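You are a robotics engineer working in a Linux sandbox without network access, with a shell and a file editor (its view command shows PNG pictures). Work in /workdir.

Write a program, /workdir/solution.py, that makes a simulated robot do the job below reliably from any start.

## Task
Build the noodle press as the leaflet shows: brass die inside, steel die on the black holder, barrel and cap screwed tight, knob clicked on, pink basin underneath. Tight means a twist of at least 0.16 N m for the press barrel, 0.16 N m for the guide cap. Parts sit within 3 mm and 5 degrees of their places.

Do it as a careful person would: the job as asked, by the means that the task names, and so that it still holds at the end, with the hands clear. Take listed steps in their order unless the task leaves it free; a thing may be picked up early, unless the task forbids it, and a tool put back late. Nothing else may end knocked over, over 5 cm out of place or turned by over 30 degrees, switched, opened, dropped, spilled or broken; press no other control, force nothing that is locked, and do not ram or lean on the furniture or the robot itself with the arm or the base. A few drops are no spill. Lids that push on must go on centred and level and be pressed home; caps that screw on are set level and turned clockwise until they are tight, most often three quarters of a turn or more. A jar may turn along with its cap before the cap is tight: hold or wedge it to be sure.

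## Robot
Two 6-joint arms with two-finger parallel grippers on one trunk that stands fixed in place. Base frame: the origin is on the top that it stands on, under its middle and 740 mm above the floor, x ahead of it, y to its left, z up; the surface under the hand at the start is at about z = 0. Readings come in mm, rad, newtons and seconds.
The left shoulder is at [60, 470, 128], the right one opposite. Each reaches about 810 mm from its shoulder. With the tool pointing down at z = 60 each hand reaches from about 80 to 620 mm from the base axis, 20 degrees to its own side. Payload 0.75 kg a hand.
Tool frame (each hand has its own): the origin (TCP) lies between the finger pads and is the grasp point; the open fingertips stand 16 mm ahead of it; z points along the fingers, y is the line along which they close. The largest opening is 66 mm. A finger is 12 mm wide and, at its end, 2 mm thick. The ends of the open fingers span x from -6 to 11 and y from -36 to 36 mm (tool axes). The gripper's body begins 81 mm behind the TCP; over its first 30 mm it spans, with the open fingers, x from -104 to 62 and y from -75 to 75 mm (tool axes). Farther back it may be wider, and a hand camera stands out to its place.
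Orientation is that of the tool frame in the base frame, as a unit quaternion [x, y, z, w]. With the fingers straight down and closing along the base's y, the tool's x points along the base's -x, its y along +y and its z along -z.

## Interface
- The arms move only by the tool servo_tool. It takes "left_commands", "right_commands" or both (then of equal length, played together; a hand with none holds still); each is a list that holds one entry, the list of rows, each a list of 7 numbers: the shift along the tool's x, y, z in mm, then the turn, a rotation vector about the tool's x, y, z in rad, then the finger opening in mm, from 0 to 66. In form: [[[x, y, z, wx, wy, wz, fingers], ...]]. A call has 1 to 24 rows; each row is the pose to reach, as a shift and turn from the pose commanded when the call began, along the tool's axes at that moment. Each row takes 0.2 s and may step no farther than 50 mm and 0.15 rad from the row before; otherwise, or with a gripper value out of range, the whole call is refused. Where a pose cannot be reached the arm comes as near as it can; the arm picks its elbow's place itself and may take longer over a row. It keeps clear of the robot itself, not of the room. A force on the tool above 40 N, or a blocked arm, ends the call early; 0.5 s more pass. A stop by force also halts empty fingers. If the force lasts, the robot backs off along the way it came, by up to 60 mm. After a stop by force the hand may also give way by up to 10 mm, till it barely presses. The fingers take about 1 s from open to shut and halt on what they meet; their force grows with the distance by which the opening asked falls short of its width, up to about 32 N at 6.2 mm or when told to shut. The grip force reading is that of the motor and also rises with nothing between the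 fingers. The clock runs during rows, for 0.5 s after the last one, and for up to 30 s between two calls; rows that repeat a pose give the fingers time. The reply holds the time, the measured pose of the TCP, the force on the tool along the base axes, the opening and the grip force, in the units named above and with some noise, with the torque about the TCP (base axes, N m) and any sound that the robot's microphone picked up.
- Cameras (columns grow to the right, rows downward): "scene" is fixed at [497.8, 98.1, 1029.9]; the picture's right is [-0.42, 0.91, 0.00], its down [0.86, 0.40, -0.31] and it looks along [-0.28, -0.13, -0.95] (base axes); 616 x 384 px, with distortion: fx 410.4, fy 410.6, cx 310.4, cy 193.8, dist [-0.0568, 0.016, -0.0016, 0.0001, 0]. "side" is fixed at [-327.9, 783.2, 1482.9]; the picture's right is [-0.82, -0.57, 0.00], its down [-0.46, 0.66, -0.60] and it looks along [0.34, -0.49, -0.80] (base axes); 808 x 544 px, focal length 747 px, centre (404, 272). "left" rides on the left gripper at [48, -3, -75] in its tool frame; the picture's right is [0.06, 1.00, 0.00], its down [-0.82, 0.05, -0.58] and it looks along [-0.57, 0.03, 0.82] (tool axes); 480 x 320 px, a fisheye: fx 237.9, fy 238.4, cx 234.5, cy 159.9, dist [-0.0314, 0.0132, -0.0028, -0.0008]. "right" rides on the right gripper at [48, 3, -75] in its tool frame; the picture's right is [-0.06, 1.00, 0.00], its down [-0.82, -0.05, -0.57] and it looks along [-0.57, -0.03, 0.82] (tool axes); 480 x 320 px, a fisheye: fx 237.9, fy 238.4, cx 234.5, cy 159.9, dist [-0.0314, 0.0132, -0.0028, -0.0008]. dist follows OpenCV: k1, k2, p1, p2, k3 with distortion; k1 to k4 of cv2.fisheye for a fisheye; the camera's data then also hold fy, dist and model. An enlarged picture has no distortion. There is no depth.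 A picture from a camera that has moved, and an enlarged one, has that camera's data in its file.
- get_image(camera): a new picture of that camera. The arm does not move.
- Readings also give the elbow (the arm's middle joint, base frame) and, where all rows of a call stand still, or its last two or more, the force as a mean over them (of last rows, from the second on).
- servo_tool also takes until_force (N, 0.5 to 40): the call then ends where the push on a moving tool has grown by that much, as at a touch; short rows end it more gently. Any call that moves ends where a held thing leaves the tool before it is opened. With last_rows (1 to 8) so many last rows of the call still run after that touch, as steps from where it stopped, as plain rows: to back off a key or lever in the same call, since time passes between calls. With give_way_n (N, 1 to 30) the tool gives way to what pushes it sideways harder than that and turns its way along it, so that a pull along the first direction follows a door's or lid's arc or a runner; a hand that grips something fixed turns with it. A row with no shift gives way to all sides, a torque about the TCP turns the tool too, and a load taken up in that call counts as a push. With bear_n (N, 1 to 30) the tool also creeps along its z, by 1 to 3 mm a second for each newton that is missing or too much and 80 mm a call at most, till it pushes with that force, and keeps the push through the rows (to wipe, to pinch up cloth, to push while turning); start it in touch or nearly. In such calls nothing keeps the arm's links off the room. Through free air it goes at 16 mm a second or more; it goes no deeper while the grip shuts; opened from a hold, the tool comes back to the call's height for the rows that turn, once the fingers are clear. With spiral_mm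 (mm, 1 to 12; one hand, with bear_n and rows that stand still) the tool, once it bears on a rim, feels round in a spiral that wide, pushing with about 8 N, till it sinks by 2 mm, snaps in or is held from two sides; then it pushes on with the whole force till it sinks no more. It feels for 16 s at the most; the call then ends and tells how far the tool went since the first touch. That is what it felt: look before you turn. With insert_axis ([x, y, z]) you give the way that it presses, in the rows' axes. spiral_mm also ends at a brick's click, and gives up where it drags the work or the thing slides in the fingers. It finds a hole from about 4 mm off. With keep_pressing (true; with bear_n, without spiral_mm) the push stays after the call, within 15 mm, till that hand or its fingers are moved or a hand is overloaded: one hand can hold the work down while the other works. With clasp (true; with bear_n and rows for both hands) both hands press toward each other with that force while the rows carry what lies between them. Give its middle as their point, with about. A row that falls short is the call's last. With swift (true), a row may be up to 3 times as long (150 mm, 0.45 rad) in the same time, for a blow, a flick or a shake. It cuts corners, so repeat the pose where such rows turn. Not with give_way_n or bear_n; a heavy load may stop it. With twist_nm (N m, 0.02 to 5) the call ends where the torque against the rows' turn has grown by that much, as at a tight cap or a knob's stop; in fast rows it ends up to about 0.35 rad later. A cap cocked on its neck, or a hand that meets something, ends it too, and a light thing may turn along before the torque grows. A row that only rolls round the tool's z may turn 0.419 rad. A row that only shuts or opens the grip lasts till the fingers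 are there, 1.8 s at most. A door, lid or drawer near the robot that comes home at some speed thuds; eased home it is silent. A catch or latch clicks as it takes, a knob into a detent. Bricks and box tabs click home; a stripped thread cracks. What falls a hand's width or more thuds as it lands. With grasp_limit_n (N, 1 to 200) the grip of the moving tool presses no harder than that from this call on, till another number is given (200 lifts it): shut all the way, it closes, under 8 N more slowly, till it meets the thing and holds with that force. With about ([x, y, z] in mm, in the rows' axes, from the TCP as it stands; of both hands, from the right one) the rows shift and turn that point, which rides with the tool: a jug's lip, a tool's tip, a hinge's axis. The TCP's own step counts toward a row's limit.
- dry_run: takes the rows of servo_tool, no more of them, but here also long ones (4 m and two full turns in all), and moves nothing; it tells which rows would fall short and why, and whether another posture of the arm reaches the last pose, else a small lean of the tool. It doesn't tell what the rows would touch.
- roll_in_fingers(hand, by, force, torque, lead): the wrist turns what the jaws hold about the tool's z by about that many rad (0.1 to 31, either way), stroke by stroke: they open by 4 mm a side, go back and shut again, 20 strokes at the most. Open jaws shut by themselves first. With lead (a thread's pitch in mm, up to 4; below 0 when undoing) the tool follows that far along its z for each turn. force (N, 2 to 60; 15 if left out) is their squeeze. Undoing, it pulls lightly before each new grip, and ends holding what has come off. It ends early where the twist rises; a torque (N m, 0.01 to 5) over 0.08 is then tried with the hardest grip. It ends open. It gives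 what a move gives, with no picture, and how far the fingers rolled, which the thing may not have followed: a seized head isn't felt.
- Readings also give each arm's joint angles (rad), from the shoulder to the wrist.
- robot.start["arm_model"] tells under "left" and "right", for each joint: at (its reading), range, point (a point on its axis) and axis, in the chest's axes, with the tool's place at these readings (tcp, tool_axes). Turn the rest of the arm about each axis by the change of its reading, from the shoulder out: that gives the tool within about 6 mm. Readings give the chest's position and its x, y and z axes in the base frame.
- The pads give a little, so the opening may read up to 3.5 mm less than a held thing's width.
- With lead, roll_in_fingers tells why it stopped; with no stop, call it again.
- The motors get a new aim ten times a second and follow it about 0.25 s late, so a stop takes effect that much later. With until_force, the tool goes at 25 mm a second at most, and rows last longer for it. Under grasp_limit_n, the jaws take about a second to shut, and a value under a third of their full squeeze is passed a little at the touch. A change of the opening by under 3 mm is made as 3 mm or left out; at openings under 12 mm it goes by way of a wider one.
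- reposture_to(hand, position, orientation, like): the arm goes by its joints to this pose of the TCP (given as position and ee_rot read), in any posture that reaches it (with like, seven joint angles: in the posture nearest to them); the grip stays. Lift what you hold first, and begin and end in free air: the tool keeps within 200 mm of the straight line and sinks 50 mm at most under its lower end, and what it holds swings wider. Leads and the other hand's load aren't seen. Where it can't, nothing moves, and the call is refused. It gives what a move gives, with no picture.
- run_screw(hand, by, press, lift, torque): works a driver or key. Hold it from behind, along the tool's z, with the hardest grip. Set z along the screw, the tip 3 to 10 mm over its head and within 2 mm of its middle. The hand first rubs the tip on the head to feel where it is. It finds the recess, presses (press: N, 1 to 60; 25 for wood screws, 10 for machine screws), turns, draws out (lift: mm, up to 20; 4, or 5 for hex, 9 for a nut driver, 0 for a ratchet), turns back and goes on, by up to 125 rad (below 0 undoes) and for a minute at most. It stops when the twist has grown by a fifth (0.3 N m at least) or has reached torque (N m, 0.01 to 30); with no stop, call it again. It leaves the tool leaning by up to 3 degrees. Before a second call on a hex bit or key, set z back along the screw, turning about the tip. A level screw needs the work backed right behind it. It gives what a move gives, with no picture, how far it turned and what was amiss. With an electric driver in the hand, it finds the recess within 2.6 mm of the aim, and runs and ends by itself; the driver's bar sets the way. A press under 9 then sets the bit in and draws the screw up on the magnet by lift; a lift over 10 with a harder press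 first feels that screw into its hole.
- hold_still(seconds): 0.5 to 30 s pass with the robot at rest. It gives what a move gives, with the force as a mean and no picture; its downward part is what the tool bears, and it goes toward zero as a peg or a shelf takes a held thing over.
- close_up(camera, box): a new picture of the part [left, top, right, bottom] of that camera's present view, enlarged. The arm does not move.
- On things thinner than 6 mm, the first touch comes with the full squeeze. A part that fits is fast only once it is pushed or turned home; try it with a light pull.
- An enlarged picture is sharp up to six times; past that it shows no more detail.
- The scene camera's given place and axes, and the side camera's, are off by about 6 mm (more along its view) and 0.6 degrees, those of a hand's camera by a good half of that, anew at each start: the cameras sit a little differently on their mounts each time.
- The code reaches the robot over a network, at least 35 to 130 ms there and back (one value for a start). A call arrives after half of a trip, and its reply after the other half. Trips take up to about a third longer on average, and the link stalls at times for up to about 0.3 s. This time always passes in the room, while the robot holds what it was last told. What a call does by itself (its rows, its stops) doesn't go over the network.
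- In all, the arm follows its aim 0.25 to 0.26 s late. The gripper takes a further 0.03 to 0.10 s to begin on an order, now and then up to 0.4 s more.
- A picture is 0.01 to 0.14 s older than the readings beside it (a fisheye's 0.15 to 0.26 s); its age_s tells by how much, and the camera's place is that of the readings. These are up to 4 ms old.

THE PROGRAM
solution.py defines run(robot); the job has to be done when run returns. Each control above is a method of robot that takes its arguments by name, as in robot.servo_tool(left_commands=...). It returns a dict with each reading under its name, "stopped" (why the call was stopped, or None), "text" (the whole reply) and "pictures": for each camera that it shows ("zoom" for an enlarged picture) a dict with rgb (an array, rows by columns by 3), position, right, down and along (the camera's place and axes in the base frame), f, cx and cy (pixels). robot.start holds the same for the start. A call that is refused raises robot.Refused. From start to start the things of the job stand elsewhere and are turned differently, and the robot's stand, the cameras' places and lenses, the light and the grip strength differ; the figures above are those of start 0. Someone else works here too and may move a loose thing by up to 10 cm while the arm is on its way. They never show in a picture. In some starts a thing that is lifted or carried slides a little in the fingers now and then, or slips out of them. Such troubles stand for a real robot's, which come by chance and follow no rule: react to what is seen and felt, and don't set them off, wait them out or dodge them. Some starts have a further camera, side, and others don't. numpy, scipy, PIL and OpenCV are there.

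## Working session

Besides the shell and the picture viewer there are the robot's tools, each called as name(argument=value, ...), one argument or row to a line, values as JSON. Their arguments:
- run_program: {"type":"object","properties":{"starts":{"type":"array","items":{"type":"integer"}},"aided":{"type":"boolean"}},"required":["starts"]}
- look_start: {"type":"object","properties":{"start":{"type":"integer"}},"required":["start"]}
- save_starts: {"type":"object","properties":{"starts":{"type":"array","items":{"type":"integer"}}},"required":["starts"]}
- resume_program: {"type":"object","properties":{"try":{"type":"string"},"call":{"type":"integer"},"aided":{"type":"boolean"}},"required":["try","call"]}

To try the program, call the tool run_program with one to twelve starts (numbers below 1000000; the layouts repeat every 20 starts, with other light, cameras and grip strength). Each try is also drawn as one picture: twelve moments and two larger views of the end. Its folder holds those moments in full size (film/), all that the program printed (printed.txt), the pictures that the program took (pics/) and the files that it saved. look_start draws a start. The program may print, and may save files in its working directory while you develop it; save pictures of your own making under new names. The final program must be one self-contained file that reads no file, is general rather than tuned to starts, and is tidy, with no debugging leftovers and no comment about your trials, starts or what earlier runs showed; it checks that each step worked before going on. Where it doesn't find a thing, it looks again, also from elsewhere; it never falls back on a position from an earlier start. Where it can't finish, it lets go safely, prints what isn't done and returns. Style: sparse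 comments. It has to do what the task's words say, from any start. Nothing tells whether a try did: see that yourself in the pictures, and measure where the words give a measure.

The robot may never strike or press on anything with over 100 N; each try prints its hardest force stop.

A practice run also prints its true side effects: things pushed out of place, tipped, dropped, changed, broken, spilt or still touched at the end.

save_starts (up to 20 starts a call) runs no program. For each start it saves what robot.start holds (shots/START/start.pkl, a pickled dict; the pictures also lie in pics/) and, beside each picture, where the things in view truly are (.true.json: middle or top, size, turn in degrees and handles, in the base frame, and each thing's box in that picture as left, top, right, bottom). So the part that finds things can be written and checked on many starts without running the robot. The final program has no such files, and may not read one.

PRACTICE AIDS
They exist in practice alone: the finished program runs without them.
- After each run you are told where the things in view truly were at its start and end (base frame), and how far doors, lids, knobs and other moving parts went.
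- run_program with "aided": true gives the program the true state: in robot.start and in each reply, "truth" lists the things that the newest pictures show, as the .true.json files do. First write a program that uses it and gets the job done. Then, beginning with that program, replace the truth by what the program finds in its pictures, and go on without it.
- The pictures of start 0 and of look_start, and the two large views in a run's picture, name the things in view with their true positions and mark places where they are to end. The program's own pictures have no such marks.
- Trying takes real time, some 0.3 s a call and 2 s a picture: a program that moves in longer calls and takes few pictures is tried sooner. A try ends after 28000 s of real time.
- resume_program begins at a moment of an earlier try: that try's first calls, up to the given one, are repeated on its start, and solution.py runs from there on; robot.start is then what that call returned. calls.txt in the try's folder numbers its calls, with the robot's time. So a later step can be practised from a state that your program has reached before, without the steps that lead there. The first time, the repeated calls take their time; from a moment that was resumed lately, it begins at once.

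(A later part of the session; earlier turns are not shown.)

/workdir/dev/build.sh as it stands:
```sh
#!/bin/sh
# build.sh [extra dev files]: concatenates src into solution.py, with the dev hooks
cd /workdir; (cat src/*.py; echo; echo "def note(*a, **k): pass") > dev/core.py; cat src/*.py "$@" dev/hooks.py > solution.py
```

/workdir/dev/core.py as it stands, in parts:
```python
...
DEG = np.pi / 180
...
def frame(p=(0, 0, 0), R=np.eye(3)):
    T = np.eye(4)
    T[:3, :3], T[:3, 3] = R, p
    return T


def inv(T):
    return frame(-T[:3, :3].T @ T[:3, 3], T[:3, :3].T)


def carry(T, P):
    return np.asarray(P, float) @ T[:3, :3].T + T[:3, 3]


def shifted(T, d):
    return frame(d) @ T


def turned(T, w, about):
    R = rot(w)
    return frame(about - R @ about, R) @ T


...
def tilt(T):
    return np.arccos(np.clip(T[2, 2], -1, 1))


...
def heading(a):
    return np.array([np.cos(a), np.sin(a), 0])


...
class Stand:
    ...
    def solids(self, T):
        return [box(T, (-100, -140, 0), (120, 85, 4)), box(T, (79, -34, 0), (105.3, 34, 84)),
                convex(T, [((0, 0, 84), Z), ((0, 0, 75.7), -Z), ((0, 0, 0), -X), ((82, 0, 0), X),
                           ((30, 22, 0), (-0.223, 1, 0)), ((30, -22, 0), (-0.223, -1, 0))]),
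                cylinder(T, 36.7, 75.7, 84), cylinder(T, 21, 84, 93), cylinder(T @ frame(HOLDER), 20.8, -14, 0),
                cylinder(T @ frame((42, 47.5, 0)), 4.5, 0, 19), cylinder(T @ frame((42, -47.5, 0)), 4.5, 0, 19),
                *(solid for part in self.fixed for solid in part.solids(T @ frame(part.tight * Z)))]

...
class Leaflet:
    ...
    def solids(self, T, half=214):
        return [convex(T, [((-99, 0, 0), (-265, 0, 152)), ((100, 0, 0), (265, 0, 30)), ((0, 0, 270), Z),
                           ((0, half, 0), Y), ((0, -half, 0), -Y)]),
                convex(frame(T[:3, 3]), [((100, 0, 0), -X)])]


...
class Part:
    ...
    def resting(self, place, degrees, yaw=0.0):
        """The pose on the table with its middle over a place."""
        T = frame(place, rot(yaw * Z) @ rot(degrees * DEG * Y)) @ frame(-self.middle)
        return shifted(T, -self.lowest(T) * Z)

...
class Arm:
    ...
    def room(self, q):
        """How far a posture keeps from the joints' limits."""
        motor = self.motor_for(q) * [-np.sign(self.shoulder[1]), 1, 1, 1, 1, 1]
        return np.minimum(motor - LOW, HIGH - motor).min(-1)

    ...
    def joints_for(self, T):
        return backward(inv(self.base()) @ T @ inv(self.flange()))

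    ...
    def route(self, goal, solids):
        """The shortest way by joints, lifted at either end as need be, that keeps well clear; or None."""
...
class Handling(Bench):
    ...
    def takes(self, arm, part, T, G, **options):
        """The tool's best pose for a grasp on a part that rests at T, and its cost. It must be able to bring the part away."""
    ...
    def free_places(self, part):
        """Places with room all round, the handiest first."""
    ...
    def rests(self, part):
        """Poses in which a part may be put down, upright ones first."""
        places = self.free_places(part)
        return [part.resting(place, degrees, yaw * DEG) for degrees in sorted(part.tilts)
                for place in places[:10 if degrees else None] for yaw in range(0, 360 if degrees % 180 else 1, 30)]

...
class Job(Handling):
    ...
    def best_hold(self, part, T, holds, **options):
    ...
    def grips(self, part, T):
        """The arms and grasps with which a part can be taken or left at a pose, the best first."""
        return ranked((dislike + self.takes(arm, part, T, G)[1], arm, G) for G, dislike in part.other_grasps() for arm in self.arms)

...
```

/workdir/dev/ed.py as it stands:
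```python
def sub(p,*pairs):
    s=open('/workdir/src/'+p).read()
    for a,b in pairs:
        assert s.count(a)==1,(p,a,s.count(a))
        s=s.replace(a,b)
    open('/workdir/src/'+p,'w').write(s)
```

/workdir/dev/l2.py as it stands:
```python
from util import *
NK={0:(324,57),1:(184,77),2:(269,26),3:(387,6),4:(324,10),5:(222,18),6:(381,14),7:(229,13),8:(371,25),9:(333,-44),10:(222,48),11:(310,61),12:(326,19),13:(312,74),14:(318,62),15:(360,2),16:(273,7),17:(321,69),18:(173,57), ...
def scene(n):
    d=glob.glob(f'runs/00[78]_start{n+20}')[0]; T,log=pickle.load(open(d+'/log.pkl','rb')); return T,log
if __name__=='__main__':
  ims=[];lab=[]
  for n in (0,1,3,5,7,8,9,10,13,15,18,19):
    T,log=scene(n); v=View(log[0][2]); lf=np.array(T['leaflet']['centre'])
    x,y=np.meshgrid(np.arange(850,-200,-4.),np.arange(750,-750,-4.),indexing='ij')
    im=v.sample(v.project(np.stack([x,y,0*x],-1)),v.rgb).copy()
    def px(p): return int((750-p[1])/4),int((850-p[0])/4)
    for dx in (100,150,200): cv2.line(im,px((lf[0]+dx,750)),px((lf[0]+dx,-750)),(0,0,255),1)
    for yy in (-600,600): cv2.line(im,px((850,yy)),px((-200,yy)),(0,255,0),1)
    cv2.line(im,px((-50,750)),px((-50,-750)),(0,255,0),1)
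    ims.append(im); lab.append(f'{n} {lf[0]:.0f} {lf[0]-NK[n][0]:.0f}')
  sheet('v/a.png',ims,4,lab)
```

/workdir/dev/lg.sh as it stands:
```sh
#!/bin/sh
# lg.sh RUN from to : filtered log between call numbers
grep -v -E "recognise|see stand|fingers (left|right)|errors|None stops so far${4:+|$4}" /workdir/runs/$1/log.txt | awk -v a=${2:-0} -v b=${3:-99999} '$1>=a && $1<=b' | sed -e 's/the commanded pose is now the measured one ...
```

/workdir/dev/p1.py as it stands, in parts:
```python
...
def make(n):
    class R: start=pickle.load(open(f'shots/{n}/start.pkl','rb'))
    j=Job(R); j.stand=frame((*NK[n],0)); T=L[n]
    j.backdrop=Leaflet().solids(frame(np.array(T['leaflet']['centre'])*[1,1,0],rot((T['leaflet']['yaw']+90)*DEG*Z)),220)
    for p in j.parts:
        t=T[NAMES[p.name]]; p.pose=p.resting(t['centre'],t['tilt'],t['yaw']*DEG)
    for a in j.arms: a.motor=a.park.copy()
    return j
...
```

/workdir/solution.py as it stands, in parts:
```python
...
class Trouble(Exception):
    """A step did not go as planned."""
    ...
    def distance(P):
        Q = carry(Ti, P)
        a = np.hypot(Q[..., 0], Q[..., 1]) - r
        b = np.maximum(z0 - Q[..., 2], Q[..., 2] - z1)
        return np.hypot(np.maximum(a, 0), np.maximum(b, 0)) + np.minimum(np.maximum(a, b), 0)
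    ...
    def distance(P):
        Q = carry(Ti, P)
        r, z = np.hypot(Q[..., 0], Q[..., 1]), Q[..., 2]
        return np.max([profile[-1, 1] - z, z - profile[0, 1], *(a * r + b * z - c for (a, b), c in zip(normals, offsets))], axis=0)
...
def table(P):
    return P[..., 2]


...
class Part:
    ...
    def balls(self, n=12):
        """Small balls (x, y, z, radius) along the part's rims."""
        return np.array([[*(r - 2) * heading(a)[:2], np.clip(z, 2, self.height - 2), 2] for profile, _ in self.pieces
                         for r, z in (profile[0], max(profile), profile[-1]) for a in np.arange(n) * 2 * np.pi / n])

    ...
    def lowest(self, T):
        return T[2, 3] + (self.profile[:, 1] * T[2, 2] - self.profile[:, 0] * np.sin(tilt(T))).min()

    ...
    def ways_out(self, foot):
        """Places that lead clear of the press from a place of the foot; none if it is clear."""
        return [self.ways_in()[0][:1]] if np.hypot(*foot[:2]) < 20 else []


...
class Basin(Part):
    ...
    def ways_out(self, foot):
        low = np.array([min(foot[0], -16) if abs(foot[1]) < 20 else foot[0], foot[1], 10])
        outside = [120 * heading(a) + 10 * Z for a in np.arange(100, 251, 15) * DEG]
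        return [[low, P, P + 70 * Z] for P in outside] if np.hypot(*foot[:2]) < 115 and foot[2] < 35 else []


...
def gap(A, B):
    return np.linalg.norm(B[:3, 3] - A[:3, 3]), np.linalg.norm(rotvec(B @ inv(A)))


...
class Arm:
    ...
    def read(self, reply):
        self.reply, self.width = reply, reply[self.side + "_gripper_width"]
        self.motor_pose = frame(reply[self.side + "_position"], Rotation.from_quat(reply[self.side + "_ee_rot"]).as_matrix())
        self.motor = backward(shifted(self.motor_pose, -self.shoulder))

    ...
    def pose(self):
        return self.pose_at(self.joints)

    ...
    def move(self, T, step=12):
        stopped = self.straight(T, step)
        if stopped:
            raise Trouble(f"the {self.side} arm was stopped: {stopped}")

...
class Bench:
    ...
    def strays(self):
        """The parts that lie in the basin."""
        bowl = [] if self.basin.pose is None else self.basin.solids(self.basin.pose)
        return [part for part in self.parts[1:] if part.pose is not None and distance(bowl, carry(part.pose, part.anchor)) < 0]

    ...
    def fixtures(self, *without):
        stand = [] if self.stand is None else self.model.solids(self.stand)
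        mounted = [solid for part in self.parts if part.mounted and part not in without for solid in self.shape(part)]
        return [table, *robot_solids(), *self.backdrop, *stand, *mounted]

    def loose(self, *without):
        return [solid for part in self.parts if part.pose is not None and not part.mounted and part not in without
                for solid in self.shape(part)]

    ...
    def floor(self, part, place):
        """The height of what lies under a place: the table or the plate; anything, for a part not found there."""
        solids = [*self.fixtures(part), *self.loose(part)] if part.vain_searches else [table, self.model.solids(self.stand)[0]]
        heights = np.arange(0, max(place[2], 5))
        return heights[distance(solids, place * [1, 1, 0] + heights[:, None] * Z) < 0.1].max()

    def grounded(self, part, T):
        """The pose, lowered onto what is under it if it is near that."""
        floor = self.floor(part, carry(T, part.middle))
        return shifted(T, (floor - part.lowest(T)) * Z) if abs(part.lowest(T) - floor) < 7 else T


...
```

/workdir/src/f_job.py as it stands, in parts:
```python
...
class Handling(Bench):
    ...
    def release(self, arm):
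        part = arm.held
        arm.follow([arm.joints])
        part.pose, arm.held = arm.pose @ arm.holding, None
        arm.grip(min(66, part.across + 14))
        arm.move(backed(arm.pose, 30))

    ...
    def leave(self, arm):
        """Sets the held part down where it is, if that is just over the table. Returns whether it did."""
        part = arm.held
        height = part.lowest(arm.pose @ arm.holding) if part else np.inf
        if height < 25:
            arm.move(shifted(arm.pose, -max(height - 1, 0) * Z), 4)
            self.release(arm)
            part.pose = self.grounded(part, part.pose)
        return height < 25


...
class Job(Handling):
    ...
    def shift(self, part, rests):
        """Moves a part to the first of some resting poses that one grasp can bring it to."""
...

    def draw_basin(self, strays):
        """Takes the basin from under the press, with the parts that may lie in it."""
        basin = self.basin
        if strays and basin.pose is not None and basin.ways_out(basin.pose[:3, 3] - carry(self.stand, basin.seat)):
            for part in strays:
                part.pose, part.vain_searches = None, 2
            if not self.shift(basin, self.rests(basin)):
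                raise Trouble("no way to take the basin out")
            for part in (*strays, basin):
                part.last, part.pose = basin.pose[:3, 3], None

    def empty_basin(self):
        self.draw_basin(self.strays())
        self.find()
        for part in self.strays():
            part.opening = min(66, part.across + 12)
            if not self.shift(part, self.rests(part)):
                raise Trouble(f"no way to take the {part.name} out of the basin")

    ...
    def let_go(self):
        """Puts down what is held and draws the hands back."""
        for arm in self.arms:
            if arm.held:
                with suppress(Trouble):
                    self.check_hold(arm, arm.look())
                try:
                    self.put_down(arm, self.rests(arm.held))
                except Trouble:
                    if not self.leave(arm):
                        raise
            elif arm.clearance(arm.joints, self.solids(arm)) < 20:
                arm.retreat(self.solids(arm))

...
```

```bash
cd /workdir; W=150 sh dev/lg.sh 063_start378 700 1032 "recognise\|changes\|sight" | cut -c1-170 | tail -90
```

```text
752 gripped 5.20 33.10 [0.14 0.36 0.03]
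755 measure basin 0.71 [ 1.19 -2.55 -1.78] [ 4.18  1.68 -0.04] #850
781 changes basin [1. 1.]
781 changes basin [1. 1.]
781 changes basin [0.88 0.78]
781 changes basin [0.96 0.67]
781 changes basin [0.96 0.67]
781 changes basin [1.   0.94]
784 changes brass die [1. 1.]
784 changes brass die [1. 1.]
784 SHIFT brass die right [ 220. -220.   15.] 180.00
787 measure brass die 0.88 [-1.   -0.43 -2.93] [ 0.66  0.19 -0.01] #899
790 measure brass die 0.90 [ 0.35 -0.31  0.5 ] [-0.13  0.82  0.  ] #900
793 measure brass die 0.92 [-0.11 -0.05  0.49] [-0.2   0.88  0.  ] #901
794 gripped 40.30 33.20 [-0.53 -0.27 -1.32]
795   >> stopped in row 6 (right hand): the held thing left the tool;  stopped in row 6 (right hand): the held thing left the tool; 
795 TROUBLE the brass die slipped out of the fingers
796 TRUTH {'name': 'noodle basin', 'centre': [355.0, -259.0, 24.0], 'yaw': 1.0, 'tilt': 0, 'foot_top_z': [0.0, 47.0]}
800 changes basin []
801 changes brass die []
801 changes brass die []
804 changes basin []
804 changes basin []
804 changes basin []
804 changes basin []
804 changes basin []
831 changes brass die []
858 TROUBLE not found: brass die
859 TRUTH {'name': 'noodle basin', 'centre': [355.0, -259.0, 24.0], 'yaw': 1.0, 'tilt': 0, 'foot_top_z': [0.0, 47.0]}
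876 changes basin [1. 1.]
876 changes basin [1. 1.]
876 changes basin [0.88 0.77]
876 changes basin [0.94 0.66]
876 changes basin [1.   0.92]
879 changes brass die [1. 1.]
879 changes brass die [1. 1.]
879 changes brass die [1. 1.]
882 measure steel die 0.91 [ 1.15 -0.85 -0.01] [-0.02  0.01  0.  ] #1019
882 SHIFT brass die right [ 220. -220.   15.] 180.00
885 measure brass die 0.87 [-1.62 -1.1  -2.96] [-0.02 -0.27  0.  ] #1020
888 measure brass die 0.90 [1.02 0.33 0.61] [-0.21  0.8  -0.  ] #1021
891 measure brass die 0.91 [-0.29  0.1   0.39] [-0.31  0.96  0.  ] #1022
892 gripped 40.30 33.20 [-1.44  0.25 -0.67]
893   >> stopped in row 6 (right hand): the held thing left the tool;  stopped in row 6 (right hand): the held thing left the tool; 
893 TROUBLE the brass die slipped out of the fingers
894 TRUTH {'name': 'noodle basin', 'centre': [356.0, -259.0, 24.0], 'yaw': 1.0, 'tilt': 0, 'foot_top_z': [0.0, 47.0]}
898 changes basin []
899 changes brass die []
899 changes brass die []
902 changes basin []
902 changes basin []
902 changes basin []
902 changes basin []
902 changes basin []
902 changes basin []
929 changes brass die []
956 TROUBLE not found: brass die
957 TRUTH {'name': 'noodle basin', 'centre': [356.0, -259.0, 24.0], 'yaw': 1.0, 'tilt': 0, 'foot_top_z': [0.0, 47.0]}
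974 changes basin [1. 1.]
974 changes basin [1. 1.]
974 changes basin [0.87 0.72]
974 changes basin [0.97 0.67]
974 changes basin [1.   0.92]
977 changes brass die [1. 1.]
977 changes brass die [1. 1.]
977 changes brass die [1. 1.]
980 measure steel die 0.90 [ 1.15 -0.86 -0.01] [-0.02  0.01  0.  ] #1140
980 SHIFT brass die right [ 220. -220.   15.] 180.00
983 measure brass die 0.87 [-0.89 -1.53 -2.98] [ 0.46  0.05 -0.01] #1141
984 measure basin 1.00 [-0.02 -0.55 -1.32] [-0.08  0.17  0.  ] #1142
987 measure brass die 0.90 [ 0.07 -0.12  0.69] [0.12 0.94 0.  ] #1143
990 measure brass die 0.89 [ 1.45 -0.1   0.46] [ 0.08  0.61 -0.  ] #1144
992 gripped 40.30 32.70 [-1.14  0.67 -0.48]
995 measure brass die 0.92 [-1.8  -0.87  0.08] [-0.1   1.26  0.  ] #1145
1002 SHIFT basin left [ 40.  240.   -0.5] 0.00
1007 measure basin 0.79 [0.13 2.3  2.31] [0.42 0.46 0.  ] #1146
1008 measure brass die 0.81 [-0.07  0.05 -0.06] [-0.22 -0.26 -0.  ] #1147
1011 measure basin 0.81 [ 0.49 -0.4  -1.45] [-0.26 -0.33 -0.  ] #1148
1014 measure basin 0.87 [1.62 0.85 1.71] [ 0.08 -1.94  0.  ] #1149
1015 gripped 3.70 32.80 [-0.88  1.28 -0.59]
1018 measure basin 0.83 [-0.7   5.92 -0.99] [-1.74 -1.17 -0.01] #1150
1018 TROUBLE no place to put the basin down
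1021 measure basin 0.91 [-0.52  1.68  0.9 ] [0.69 0.51 0.  ] #1151
1021 TROUBLE no place to put the basin down
1024 measure basin 0.91 [-0.04 -0.02  0.  ] [-0.06  0.1  -0.  ] #1152
1024 TROUBLE no place to put the basin down
1027 measure basin 0.92 [-0.01  0.    0.01] [-0.01  0.01 -0.  ] #1153
1027 TROUBLE no place to put the basin down
1030 measure basin 0.91 [-0.02  0.    0.01] [-0.01  0.   -0.  ] #1154
1032 END cpu 187.09
```

View /workdir/runs/063_start378/film.png

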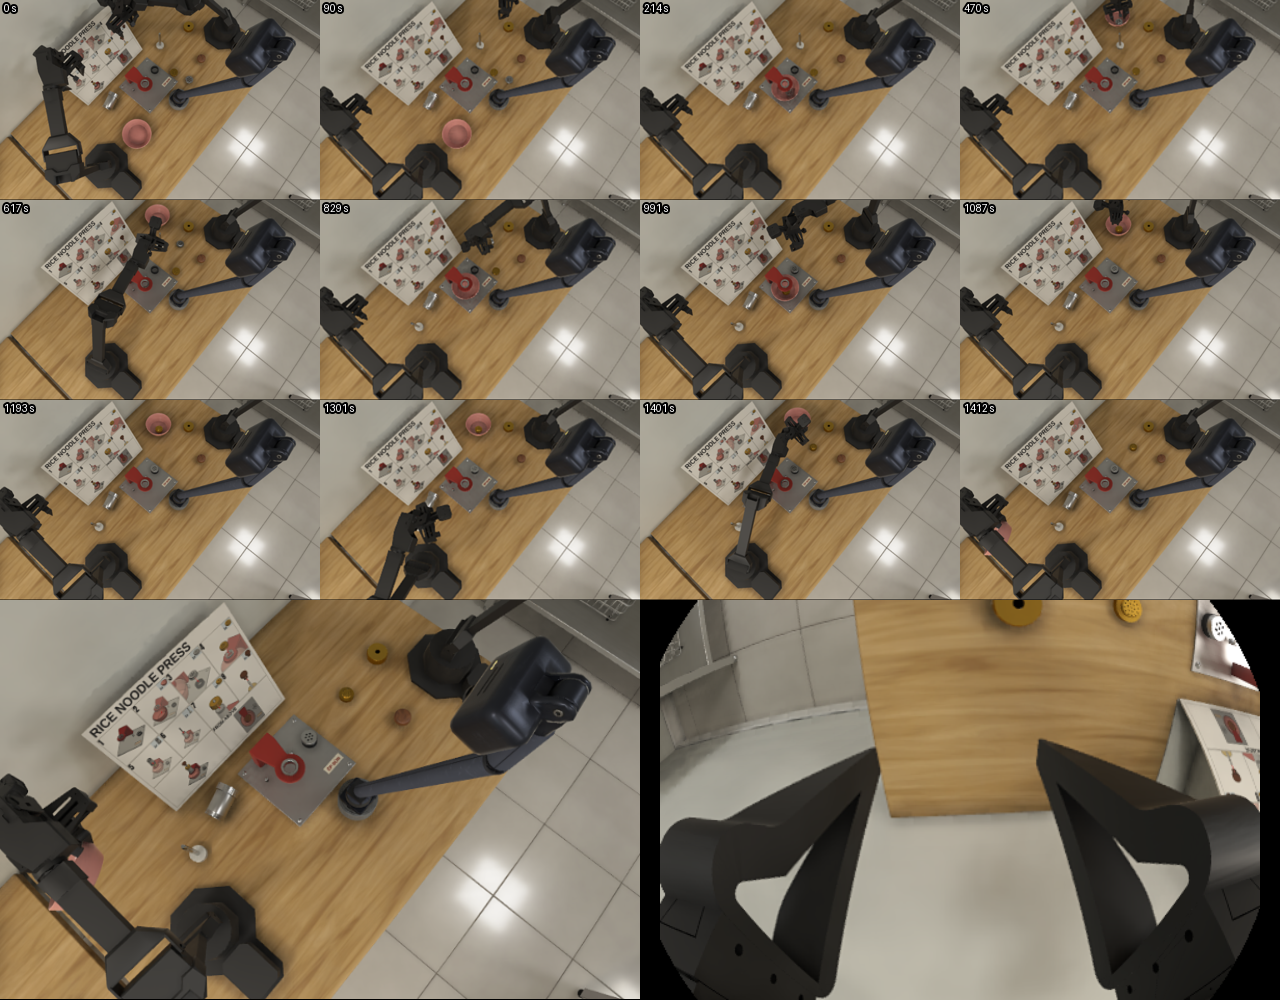

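```bash
cd /workdir; cat dev/p1.py | head -40; W=150 sh dev/lg.sh 063_start374 585 690 | grep -v "recognise\|changes\|sight" | cut -c1-170 | tail -40
```

```text
# offline planner check on all layouts
from util import *
from l2 import NK
import time
from multiprocessing import Pool
from r1 import NAMES
NK.update({0:(322,62),1:(171,60),2:(267,10),3:(369,11),4:(318,9),5:(220,10),6:(370,10),7:(220,12),8:(369,9),9:(319,-40),10:(217,60),19:(317,10)})
L=pickle.load(open('dev/layouts.pkl','rb'))
def make(n):
    class R: start=pickle.load(open(f'shots/{n}/start.pkl','rb'))
    j=Job(R); j.stand=frame((*NK[n],0)); T=L[n]
    j.backdrop=Leaflet().solids(frame(np.array(T['leaflet']['centre'])*[1,1,0],rot((T['leaflet']['yaw']+90)*DEG*Z)),220)
    for p in j.parts:
        t=T[NAMES[p.name]]; p.pose=p.resting(t['centre'],t['tilt'],t['yaw']*DEG)
    for a in j.arms: a.motor=a.park.copy()
    return j
def one(n):
    j=make(n); row=[]; t=time.time()
    for p in j.parts:
        holds=j.holds(p); h=j.best_hold(p,p.pose,holds)
        if h:
            c=[x[0] for x in holds if x[1] is h[0] and x[2] is h[1]][0]
            row.append(f"{h[0].side[0]}{180-tilt(h[1])/DEG:3.0f} {j.takes(h[0],p,p.pose,h[1])[1]:.1f}+{c:.1f}")
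        else: row.append(f"NONE {len(holds):3d}   ")
        p.pose=j.stand@frame(p.seat); p.mounted=True
        if p.tight:
            try: a,G,f,l,_=j.plan_strokes(p); row.append(f"[{a.side[0]}{180-tilt(G)/DEG:2.0f} {(f-l)/DEG:3.0f}]")
            except Trouble: row.append("[NONE]")
            p.pose=j.stand@frame(p.tight*Z); j.model.fixed.append(p)
    return f"{n:2d} "+" | ".join(row)+f" {time.time()-t:.0f}s"
if __name__=='__main__':
    with Pool(2) as P: print("\n".join(P.map(one,[int(a) for a in sys.argv[1:]] or range(20),1)))
587 TROUBLE not found: brass die
588 TRUTH {'name': 'fine die', 'centre': [318.0, 34.0, 17.0], 'yaw': -120.0, 'tilt': 180, 'foot_top_z': [9.0, 24.0]}
601 measure steel die 0.95 [ 0.13  1.24 -0.02] [ 0.01 -0.    0.  ] #669
603 measure basin 0.99 [ 0.3  -1.81  0.06] [ 0.1  -0.08  0.  ] #670
603 SHIFT basin left [ 80.  220.   -0.5] 0.00
606 measure basin 0.89 [ 0.24  0.97 -0.43] [0.   0.24 0.  ] #671
609 measure basin 0.91 [-0.23 -0.01  0.1 ] [ 0.23  0.18 -0.  ] #672
612 measure basin 0.89 [-0.06 -0.45  0.07] [0.07 0.13 0.  ] #673
614 gripped 4.70 33.00 [0.26 0.11 1.08]
617 measure basin 0.83 [2.07 0.12 3.04] [-2.61  1.17  0.04] #674
649 TROUBLE no way to take the brass die out of the basin
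650 TRUTH {'name': 'noodle basin', 'centre': [81.0, 220.0, 24.0], 'yaw': 130.0, 'tilt': 0, 'foot_top_z': [0.0, 47.0]}
656 measure steel die 0.94 [ 0.12  1.23 -0.02] [ 0.01  0.   -0.  ] #747
656 TROUBLE no way to take the brass die out of the basin
657 TRUTH {'name': 'noodle basin', 'centre': [81.0, 220.0, 24.0], 'yaw': 130.0, 'tilt': 0, 'foot_top_z': [0.0, 47.0]}
669 measure steel die 0.93 [ 0.12  1.23 -0.02] [ 0.01  0.   -0.  ] #762
669 TROUBLE no way to take the brass die out of the basin
670 TRUTH {'name': 'noodle basin', 'centre': [81.0, 220.0, 24.0], 'yaw': 130.0, 'tilt': 0, 'foot_top_z': [0.0, 47.0]}
682 measure steel die 0.94 [ 0.12  1.23 -0.02] [ 0.01  0.   -0.  ] #777
682 TROUBLE no way to take the brass die out of the basin
683 TRUTH {'name': 'noodle basin', 'centre': [81.0, 220.0, 24.0], 'yaw': 130.0, 'tilt': 0, 'foot_top_z': [0.0, 47.0]}
```

View /workdir/runs/063_start374/film.png

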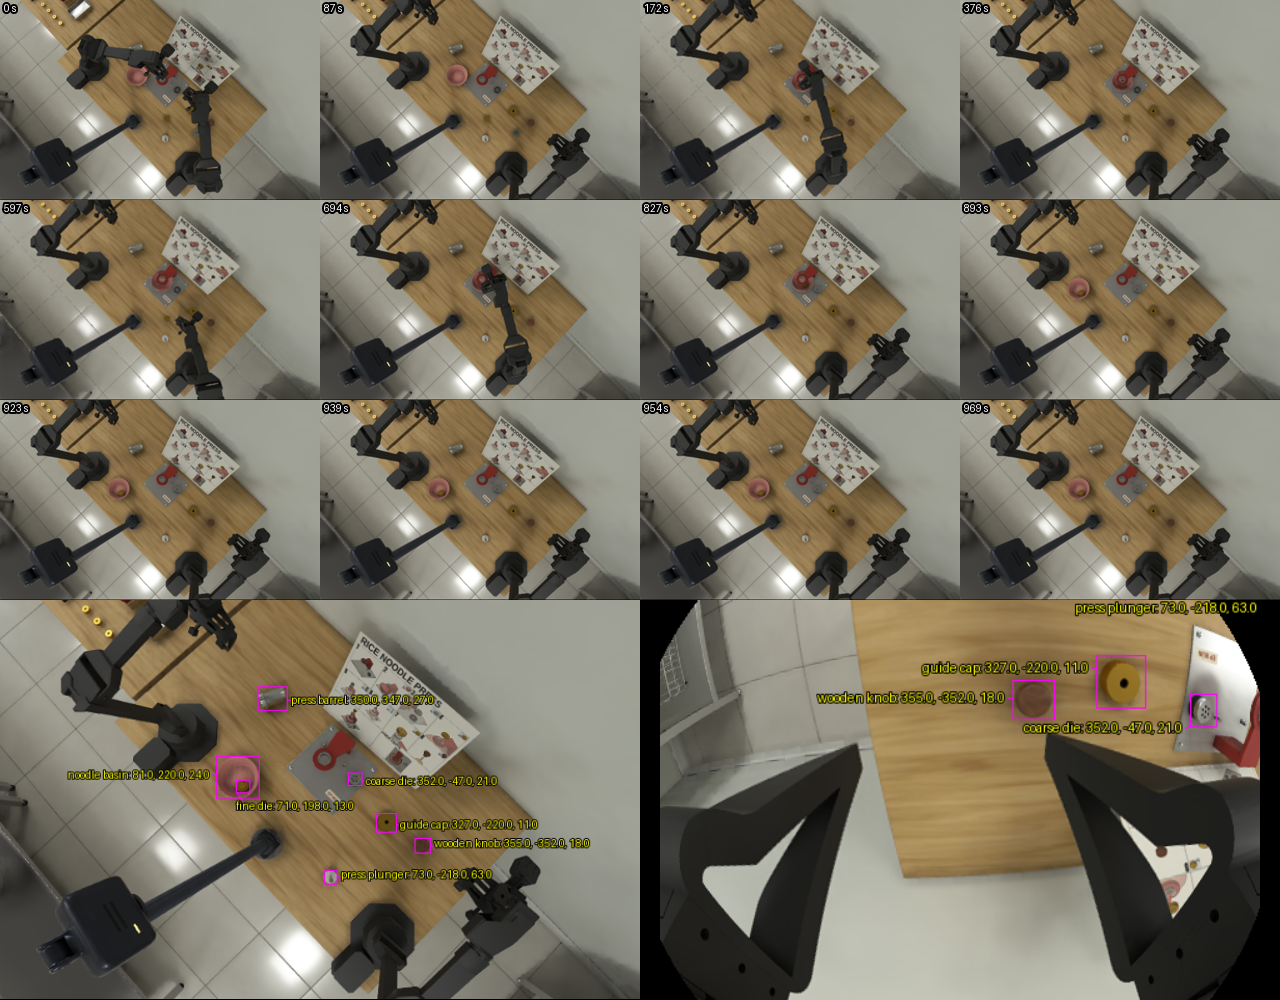

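```bash
cd /workdir; cat > dev/p14.py <<'EOF'
from p1 import *
import core
j=make(14); b,sd,bd=j.parts[:3]
sd.pose=j.stand@frame(sd.seat); sd.mounted=True
b.pose=b.resting((81,220,0),0); bd.pose=shifted(bd.resting((71,198,0),180),5*Z); sd.vain_searches=2; bd.opening=54
print('grips',len(j.grips(bd,bd.pose)))
for place in j.free_places(b)[:8]:
    b.pose=b.resting(place,0); row=[]
    for off in (0,15,24,29):
        n=0
        for a in range(0,360,45):
            bd.pose=shifted(bd.resting(place+off*heading(a*DEG),180),5*Z); n+=len(j.grips(bd,bd.pose))>0
        row.append(n)
    print(place,row)
EOF
cd dev; cd ..; time python dev/p14.py; grep -n "recognise brass" runs/063_start374/printed.txt | tail -5;  W=150 sh dev/lg.sh 063_start374 617 650 | tail -22
```

```text
grips 2
[ 200. -300.   10.] [8, 8, 8, 7]
[200. 260.  10.] [8, 8, 8, 8]
[ 200. -180.   10.] [8, 8, 8, 8]
[ 220. -360.   10.] [8, 8, 8, 7]
[ 120. -100.   10.] [8, 8, 4, 3]
[ 480. -400.   10.] [8, 8, 8, 8]
[120.  80.  10.] [8, 7, 3, 2]
[ 480. -320.   10.] [8, 8, 8, 7]
617 measure basin 0.83 [2.07 0.12 3.04] [-2.61  1.17  0.04] #674
646 changes basin [1. 1.]
646 changes basin [1. 1.]
646 changes basin [1.   0.82]
646 changes basin [0.83 0.99]
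646 changes basin [1. 1.]
649 changes brass die [1. 1.]
649 changes brass die [1. 1.]
649 changes brass die [1. 1.]
649 changes brass die [1. 1.]
649 changes brass die [1. 1.]
649 changes brass die [1. 1.]
649 TROUBLE no way to take the brass die out of the basin
650 TRUTH {'name': 'noodle basin', 'centre': [81.0, 220.0, 24.0], 'yaw': 130.0, 'tilt': 0, 'foot_top_z': [0.0, 47.0]}
real	1m45.030s
user	1m40.687s
sys	0m4.480s
```

```bash
cd /workdir; cat > dev/p15.py <<'EOF'
from p1 import *
import core
j=make(18); b,sd,bd,ba,pl,cap,kn=j.parts
sd.pose=j.stand@frame(sd.seat); sd.mounted=True
b.pose=b.resting((356,-259,0),0); bd.pose=bd.resting((220,-220,0),180); pl.pose=pl.resting((260,380,0),0)
print(j.stand[:3,3], len(j.holds(b)), j.best_hold(b,b.pose,j.holds(b)))
holds=j.grips(b,b.pose); T=b.resting((40,240,0),0); arm,G=j.best_hold(b,T,holds)
print(arm.side, 180-tilt(G)/DEG, j.takes(arm,b,b.pose,G)[1], j.takes(arm,b,T,G)[1])
tool=j.takes(arm,b,b.pose,G)[0]; q=arm.joints_for(shifted(tool,50*Z)); print(q, arm.room(q))
arm.motor=q; arm.width=3.7; arm.opening=0; arm.held=b; b.pose=None
for name,H in (('exact',inv(G)),('tilted',inv(tool)@shifted(turned(tool@inv(G),np.array([-1.74,-1.17,0])*DEG,carry(tool@inv(G),b.middle)),np.array([-0.7,5.9,-1])))):
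    arm.holding=H; out=[]
    for T in j.rests(b):
        t,c=j.takes(arm,b,T,inv(H),spare=0)
        out.append((T[:2,3].round().tolist(),round(c,1),np.isfinite(c) and arm.route(arm.joints_for(shifted(t,50*Z)),j.solids(arm)) is not None))
    print(name,out)
EOF
time python dev/p15.py; grep -n "SHIFT" runs/063_start378/printed.txt; ls runs/063_start378/*.txt; W=150 sh dev/lg.sh 063_start378 0 700 | grep SHIFT
```

```text
[173.  57.   0.] 12 None
left 53.72303527340527 1.4486925510560544 1.6949172445388525
[-1.21  1.09  0.5  -0.29  0.64  0.87] 0.0006084537082930996
exact [([380.0, -260.0], np.float64(inf), np.False_), ([400.0, -320.0], np.float64(inf), np.False_), ([400.0, -400.0], np.float64(inf), np.False_), ([100.0, 260.0], np.float64(inf), np.False_), ([320.0, -280.0], np.float64(inf), np.False_), ([40.0, 240.0], np.float64(1.7), True)]
tilted [([380.0, -260.0], np.float64(inf), np.False_), ([400.0, -320.0], np.float64(inf), np.False_), ([400.0, -400.0], np.float64(inf), np.False_), ([100.0, 260.0], np.float64(2.8), True), ([320.0, -280.0], np.float64(inf), np.False_), ([40.0, 240.0], np.float64(1.2), True)]
runs/063_start378/calls.txt
runs/063_start378/log.txt
runs/063_start378/printed.txt
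291 SHIFT basin right [ 400.  -300.    -0.5] 0.00
347 SHIFT steel die right [ 200. -260.   15.] 180.00
369 SHIFT plunger left [220. 360.   0.] 0.00
402 SHIFT plunger left [220. 360.   0.] 0.00
443 SHIFT plunger left [220. 360.   0.] 0.00
475 SHIFT plunger left [220. 360.   0.] 0.00
498 SHIFT basin right [ 320.  -220.    -0.5] 0.00
577 SHIFT steel die right [ 236.25 -246.5    21.  ] 90.00
real	0m3.437s
user	0m3.446s
sys	0m0.177s
```

```bash
cd /workdir; cat > /tmp/e.py <<'EOF'
import sys; sys.path.insert(0,'dev')
from ed import sub
sub('f_job.py',
 ('''        """Sets the held part down where it is, if that is just over the table. Returns whether it did."""
        part = arm.held
        height = part.lowest(arm.pose @ arm.holding) if part else np.inf
        if height < 25:
            arm.move(shifted(arm.pose, -max(height - 1, 0) * Z), 4)
            self.release(arm)
            part.pose = self.grounded(part, part.pose)
        return height < 25
''','''        """Sets the held part down where it is, if it is low and nothing is under it. Returns whether it did."""
        part, T = arm.held, arm.pose @ arm.holding
        height = part.lowest(T) - self.floor(part, carry(T, part.middle))
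        P = carry(T, part.balls()[:, :3]) - np.linspace(0, height - 6, 8)[:, None, None] * Z
        free = height < 90 and distance([*self.fixtures(), *self.loose()], P).min() > 0
        if free:
            arm.move(shifted(arm.pose, -(height + 2) * Z), 5)
            self.release(arm)
            part.pose = self.grounded(part, part.pose)
        return free
'''),
 ('''                    if not self.leave(arm):''','''                    if not (arm.held and self.leave(arm)):'''),
 ('''    def draw_basin(self, strays):
        """Takes the basin from under the press, with the parts that may lie in it."""
        basin = self.basin
        if strays and basin.pose is not None and basin.ways_out(basin.pose[:3, 3] - carry(self.stand, basin.seat)):
            for part in strays:
                part.pose, part.vain_searches = None, 2
            if not self.shift(basin, self.rests(basin)):
                raise Trouble("no way to take the basin out")
            for part in (*strays, basin):
                part.last, part.pose = basin.pose[:3, 3], None
''','''    def move_basin(self, strays):
        """Moves the basin elsewhere, with the parts that may lie in it."""
        basin = self.basin
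        for part in strays:
            part.pose, part.vain_searches = None, 2
        if not self.shift(basin, [T for T in self.rests(basin) if gap(T, basin.pose)[0] > 100]):
            raise Trouble("no way to move the basin")
        for part in (*strays, basin):
            part.last, part.pose = basin.pose[:3, 3], None

    def draw_basin(self, strays):
        """Takes the basin from under the press if parts may lie in it."""
        basin = self.basin
        if strays and basin.pose is not None and basin.ways_out(basin.pose[:3, 3] - carry(self.stand, basin.seat)):
            self.move_basin(strays)
'''),
 ('''                raise Trouble(f"no way to take the {part.name} out of the basin")''',
  '''                self.move_basin(self.strays())
                raise Trouble(f"the {part.name} is hard to get at in the basin")'''))
EOF
python /tmp/e.py; sh dev/build.sh dev/x15.py; python -c "import ast;ast.parse(open('solution.py').read())"
```

```text
(no output)
```

run_program(
  starts=[374,378,361,365,367,376],
  aided=true,
)

```text
start 374: the program ran to its end; ended at 2044 s after 1535 calls; force stops 0; side effects: none; picture: runs/064_start374/film.png
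truly, at the start (base frame, mm): noodle basin middle [227.0, 203.0, 24.0], turned 167.0 degrees; fine die middle [169.0, -135.0, 8.0], turned -157.0 degrees; coarse die middle [242.0, -331.0, 8.0], turned -80.0 degrees; press plunger middle [73.0, -218.0, 63.0], turned -85.0 degrees; press barrel middle [350.0, 347.0, 27.0], turned -22.0 degrees; guide cap middle [327.0, -220.0, 11.0], turned 21.0 degrees; wooden knob middle [355.0, -352.0, 18.0], turned 176.0 degrees; leaflet middle [561.0, 1.0, 133.0], turned -87.0 degrees
truly, at the end (base frame, mm): noodle basin middle [316.0, 59.0, 28.0], turned -179.0 degrees; coarse die middle [352.0, -47.0, 21.0], turned -70.0 degrees; press plunger middle [318.0, 59.0, 166.0], turned -144.0 degrees; press barrel middle [317.0, 60.0, 128.0], turned 39.0 degrees; guide cap middle [317.0, 60.0, 168.0], turned 178.0 degrees; wooden knob middle [318.0, 59.0, 230.0], turned 64.0 degrees
fell [ -2. -16.  17.] 180
150 Setback: spilt steel die
293 Setback: not found: steel die
fell [-10.   1.  17.] 180
508 Setback: spilt brass die
566 Setback: not found: brass die
648 Setback: the brass die is hard to get at in the basin
700 Setback: the brass die is hard to get at in the basin
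747 Setback: the brass die is hard to get at in the basin
fell [ -55. -169.   13.] 176
1113 Setback: spilt cap
fell [-53. -26.  69.] 18
1332 Setback: spilt knob
1429 Setback: not found: knob
1472 Setback: the right arm has no clear way
The press is built.

start 378: the program ran to its end; ended at 2026 s after 1522 calls; force stops 0; side effects: np cap on the floor; picture: runs/064_start378/film.png
truly, at the start (base frame, mm): noodle basin middle [44.0, 263.0, 24.0], turned 27.0 degrees; fine die middle [114.0, -103.0, 8.0], turned -86.0 degrees; coarse die middle [27.0, -122.0, 8.0], turned -170.0 degrees; press plunger middle [275.0, -178.0, 63.0], turned 42.0 degrees; press barrel middle [256.0, 228.0, 27.0], turned 105.0 degrees; guide cap middle [228.0, -371.0, 11.0], turned -125.0 degrees; wooden knob middle [50.0, -252.0, 18.0], turned 44.0 degrees; leaflet middle [432.0, 110.0, 133.0], turned -90.0 degrees
truly, at the end (base frame, mm): noodle basin middle [228.0, -260.0, 24.0], turned 26.0 degrees; coarse die middle [203.0, -48.0, 21.0], turned 41.0 degrees; press plunger middle [167.0, 60.0, 166.0], turned 74.0 degrees; press barrel middle [167.0, 60.0, 128.0], turned 49.0 degrees; wooden knob middle [50.0, -252.0, 18.0], turned 44.0 degrees; leaflet middle [432.0, 110.0, 133.0], turned -90.0 degrees
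fell [-6. 48. 29.] 128
156 Setback: spilt steel die
260 Setback: not found: steel die
393 Setback: not found: steel die
489 Setback: the cap slipped out of the fingers
675 Setback: the brass die slipped out of the fingers
fell [-14.  31.  17.] 180
708 Setback: spilt brass die
767 Setback: not found: brass die
fell [-1140.   821.  -710.] 90
1204 Setback: spilt cap
1274 Setback: not found: cap
1344 Setback: not found: cap
1441 Setback: not found: cap
1522 Setback: not found: cap
Stopped: not found: cap
Not done: basin, cap, knob

start 361: the program ran to its end; ended at 2161 s after 1680 calls; force stops 0; side effects: none; picture: runs/064_start361/film.png
truly, at the start (base frame, mm): noodle basin middle [68.0, 272.0, 24.0], turned -120.0 degrees; fine die middle [98.0, -94.0, 8.0], turned 2.0 degrees; coarse die middle [17.0, -91.0, 8.0], turned 76.0 degrees; press plunger middle [0.0, -189.0, 63.0], turned -154.0 degrees; press barrel middle [255.0, 270.0, 27.0], turned -169.0 degrees; guide cap middle [349.0, -258.0, 11.0], turned -105.0 degrees; wooden knob middle [227.0, -138.0, 18.0], turned 18.0 degrees
truly, at the end (base frame, mm): noodle basin middle [167.0, 60.0, 28.0], turned -107.0 degrees; coarse die middle [203.0, -48.0, 21.0], turned 101.0 degrees; press plunger middle [166.0, 59.0, 166.0], turned -144.0 degrees; press barrel middle [167.0, 60.0, 128.0], turned 40.0 degrees; guide cap middle [167.0, 60.0, 168.0], turned -103.0 degrees; wooden knob middle [166.0, 59.0, 230.0], turned -75.0 degrees
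fell [21. -5. 17.] 0
190 Setback: spilt steel die
315 Setback: not found: steel die
fell [-28.  -8.  17.] 180
540 Setback: spilt brass die
610 Setback: not found: brass die
1093 Setback: the right arm has no clear way
fell [-28. -53.  68.] 12
1267 Setback: spilt knob
1371 Setback: not found: knob
1598 Setback: the knob is not where it should be
1619 Setback: the knob is not where it should be
The press is built.

start 365: the program ran to its end; ended at 2182 s after 1774 calls; force stops 0; side effects: none; picture: runs/064_start365/film.png
truly, at the start (base frame, mm): noodle basin middle [1.0, 266.0, 24.0], turned -147.0 degrees; fine die middle [173.0, -392.0, 8.0], turned -178.0 degrees; coarse die middle [107.0, -188.0, 8.0], turned 178.0 degrees; press plunger middle [350.0, -274.0, 63.0], turned -6.0 degrees; press barrel middle [300.0, 342.0, 27.0], turned 145.0 degrees; guide cap middle [217.0, -282.0, 11.0], turned 105.0 degrees; wooden knob middle [126.0, -314.0, 18.0], turned -72.0 degrees; leaflet middle [479.0, 91.0, 133.0], turned -90.0 degrees
truly, at the end (base frame, mm): noodle basin middle [217.0, 11.0, 28.0], turned 44.0 degrees; coarse die middle [252.0, -98.0, 21.0], turned -131.0 degrees; press plunger middle [217.0, 9.0, 166.0], turned 93.0 degrees; press barrel middle [217.0, 10.0, 128.0], turned 49.0 degrees; guide cap middle [217.0, 10.0, 168.0], turned -155.0 degrees; wooden knob middle [-88.0, 183.0, 19.0], turned 119.0 degrees
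fell [-37. -48.  28.] 59
149 Setback: spilt steel die
277 Setback: not found: steel die
463 Setback: the steel die is not where it should be
fell [-18. -23.  17.] 180
680 Setback: spilt brass die
752 Setback: not found: brass die
945 Setback: the brass die slid in the fingers
fell [-142.  -28.   11.] 180
1160 Setback: spilt cap
fell [-312.  172.   19.] 65
1507 Setback: spilt knob
1522 Setback: no way to bring the knob to its place
1554 Setback: no way to bring the knob to its place
1586 Setback: no way to bring the knob to its place
1617 Setback: no way to bring the knob to its place
1649 Setback: no way to bring the knob to its place
1681 Setback: no way to bring the knob to its place
1713 Setback: no way to bring the knob to its place
1744 Setback: no way to bring the knob to its place
1775 Setback: no way to bring the knob to its place
Stopped: no way to bring the knob to its place
Not done: knob

start 367: the program ran to its end; ended at 1740 s after 1316 calls; force stops 0; side effects: none; picture: runs/064_start367/film.png
truly, at the start (base frame, mm): noodle basin middle [124.0, 254.0, 24.0], turned -155.0 degrees; fine die middle [266.0, -282.0, 8.0], turned -153.0 degrees; coarse die middle [281.0, -207.0, 8.0], turned -124.0 degrees; press plunger middle [244.0, -424.0, 63.0], turned 75.0 degrees; press barrel middle [297.0, 237.0, 27.0], turned 83.0 degrees; guide cap middle [-27.0, -192.0, 11.0], turned -117.0 degrees; wooden knob middle [458.0, -292.0, 18.0], turned 67.0 degrees; leaflet middle [483.0, 33.0, 133.0], turned -91.0 degrees
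truly, at the end (base frame, mm): noodle basin middle [212.0, 252.0, 24.0], turned -78.0 degrees; coarse die middle [253.0, -97.0, 21.0], turned -100.0 degrees; press plunger middle [218.0, 11.0, 171.0], turned -177.0 degrees; press barrel middle [217.0, 10.0, 128.0], turned -5.0 degrees; guide cap middle [414.0, -192.0, 29.0], turned 114.0 degrees; wooden knob middle [458.0, -292.0, 18.0], turned 67.0 degrees
fell [ -7. -17.  17.] 180
138 Setback: spilt steel die
273 Setback: not found: steel die
477 Setback: the steel die is not where it should be
fell [-11. -33.  17.] 180
557 Setback: spilt brass die
613 Setback: not found: brass die
707 Setback: the basin is not where it should be
fell [ 190. -207.   29.] 90
1003 Setback: spilt cap
1073 Setback: not found: cap
1146 Setback: not found: cap
1243 Setback: not found: cap
1316 Setback: not found: cap
Stopped: not found: cap
Not done: basin, cap, knob

start 376: the program ran to its end; ended at 2076 s after 1591 calls; force stops 2, the hardest at 40 N; side effects: none; picture: runs/064_start376/film.png
truly, at the start (base frame, mm): noodle basin middle [172.0, 161.0, 24.0], turned -28.0 degrees; fine die middle [289.0, -358.0, 8.0], turned 155.0 degrees; coarse die middle [140.0, -156.0, 8.0], turned 152.0 degrees; press plunger middle [126.0, -297.0, 63.0], turned 73.0 degrees; press barrel middle [365.0, 278.0, 27.0], turned 88.0 degrees; guide cap middle [343.0, -222.0, 11.0], turned 24.0 degrees; wooden knob middle [219.0, -243.0, 18.0], turned -8.0 degrees; leaflet middle [513.0, -29.0, 133.0], turned -88.0 degrees
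truly, at the end (base frame, mm): noodle basin middle [266.0, 11.0, 28.0], turned 97.0 degrees; coarse die middle [303.0, -98.0, 21.0], turned 180.0 degrees; press plunger middle [268.0, 10.0, 166.0], turned 2.0 degrees; press barrel middle [267.0, 10.0, 128.0], turned 11.0 degrees; guide cap middle [267.0, 10.0, 168.0], turned -170.0 degrees; wooden knob middle [268.0, 10.0, 230.0], turned 98.0 degrees
132 Setback: the steel die slipped out of the fingers
fell [-8. 28. 17.] 180
159 Setback: spilt steel die
294 Setback: not found: steel die
346 Setback: the left arm was stopped: stopped in row 7 (left hand): the force on the tool passed its limit at 40 N (the readings are from after the stop); the commanded pose is now the measured one
483 Setback: the steel die slipped out of the fingers
fell [-13.  -5.  17.] 0
562 Setback: spilt brass die
624 Setback: not found: brass die
655 Setback: the left arm was stopped: stopped in row 5 (left hand): the force on the tool passed its limit at 40 N (the readings are from after the stop); the commanded pose is now the measured one
713 Setback: the brass die is hard to get at in the basin
fell [-123.   75.   13.] 176
1081 Setback: spilt cap
1206 Setback: the cap slipped out of the fingers
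fell [  1. -58.  69.] 13
1380 Setback: spilt knob
1467 Setback: not found: knob
1529 Setback: the right arm has no clear way
The press is built.
```

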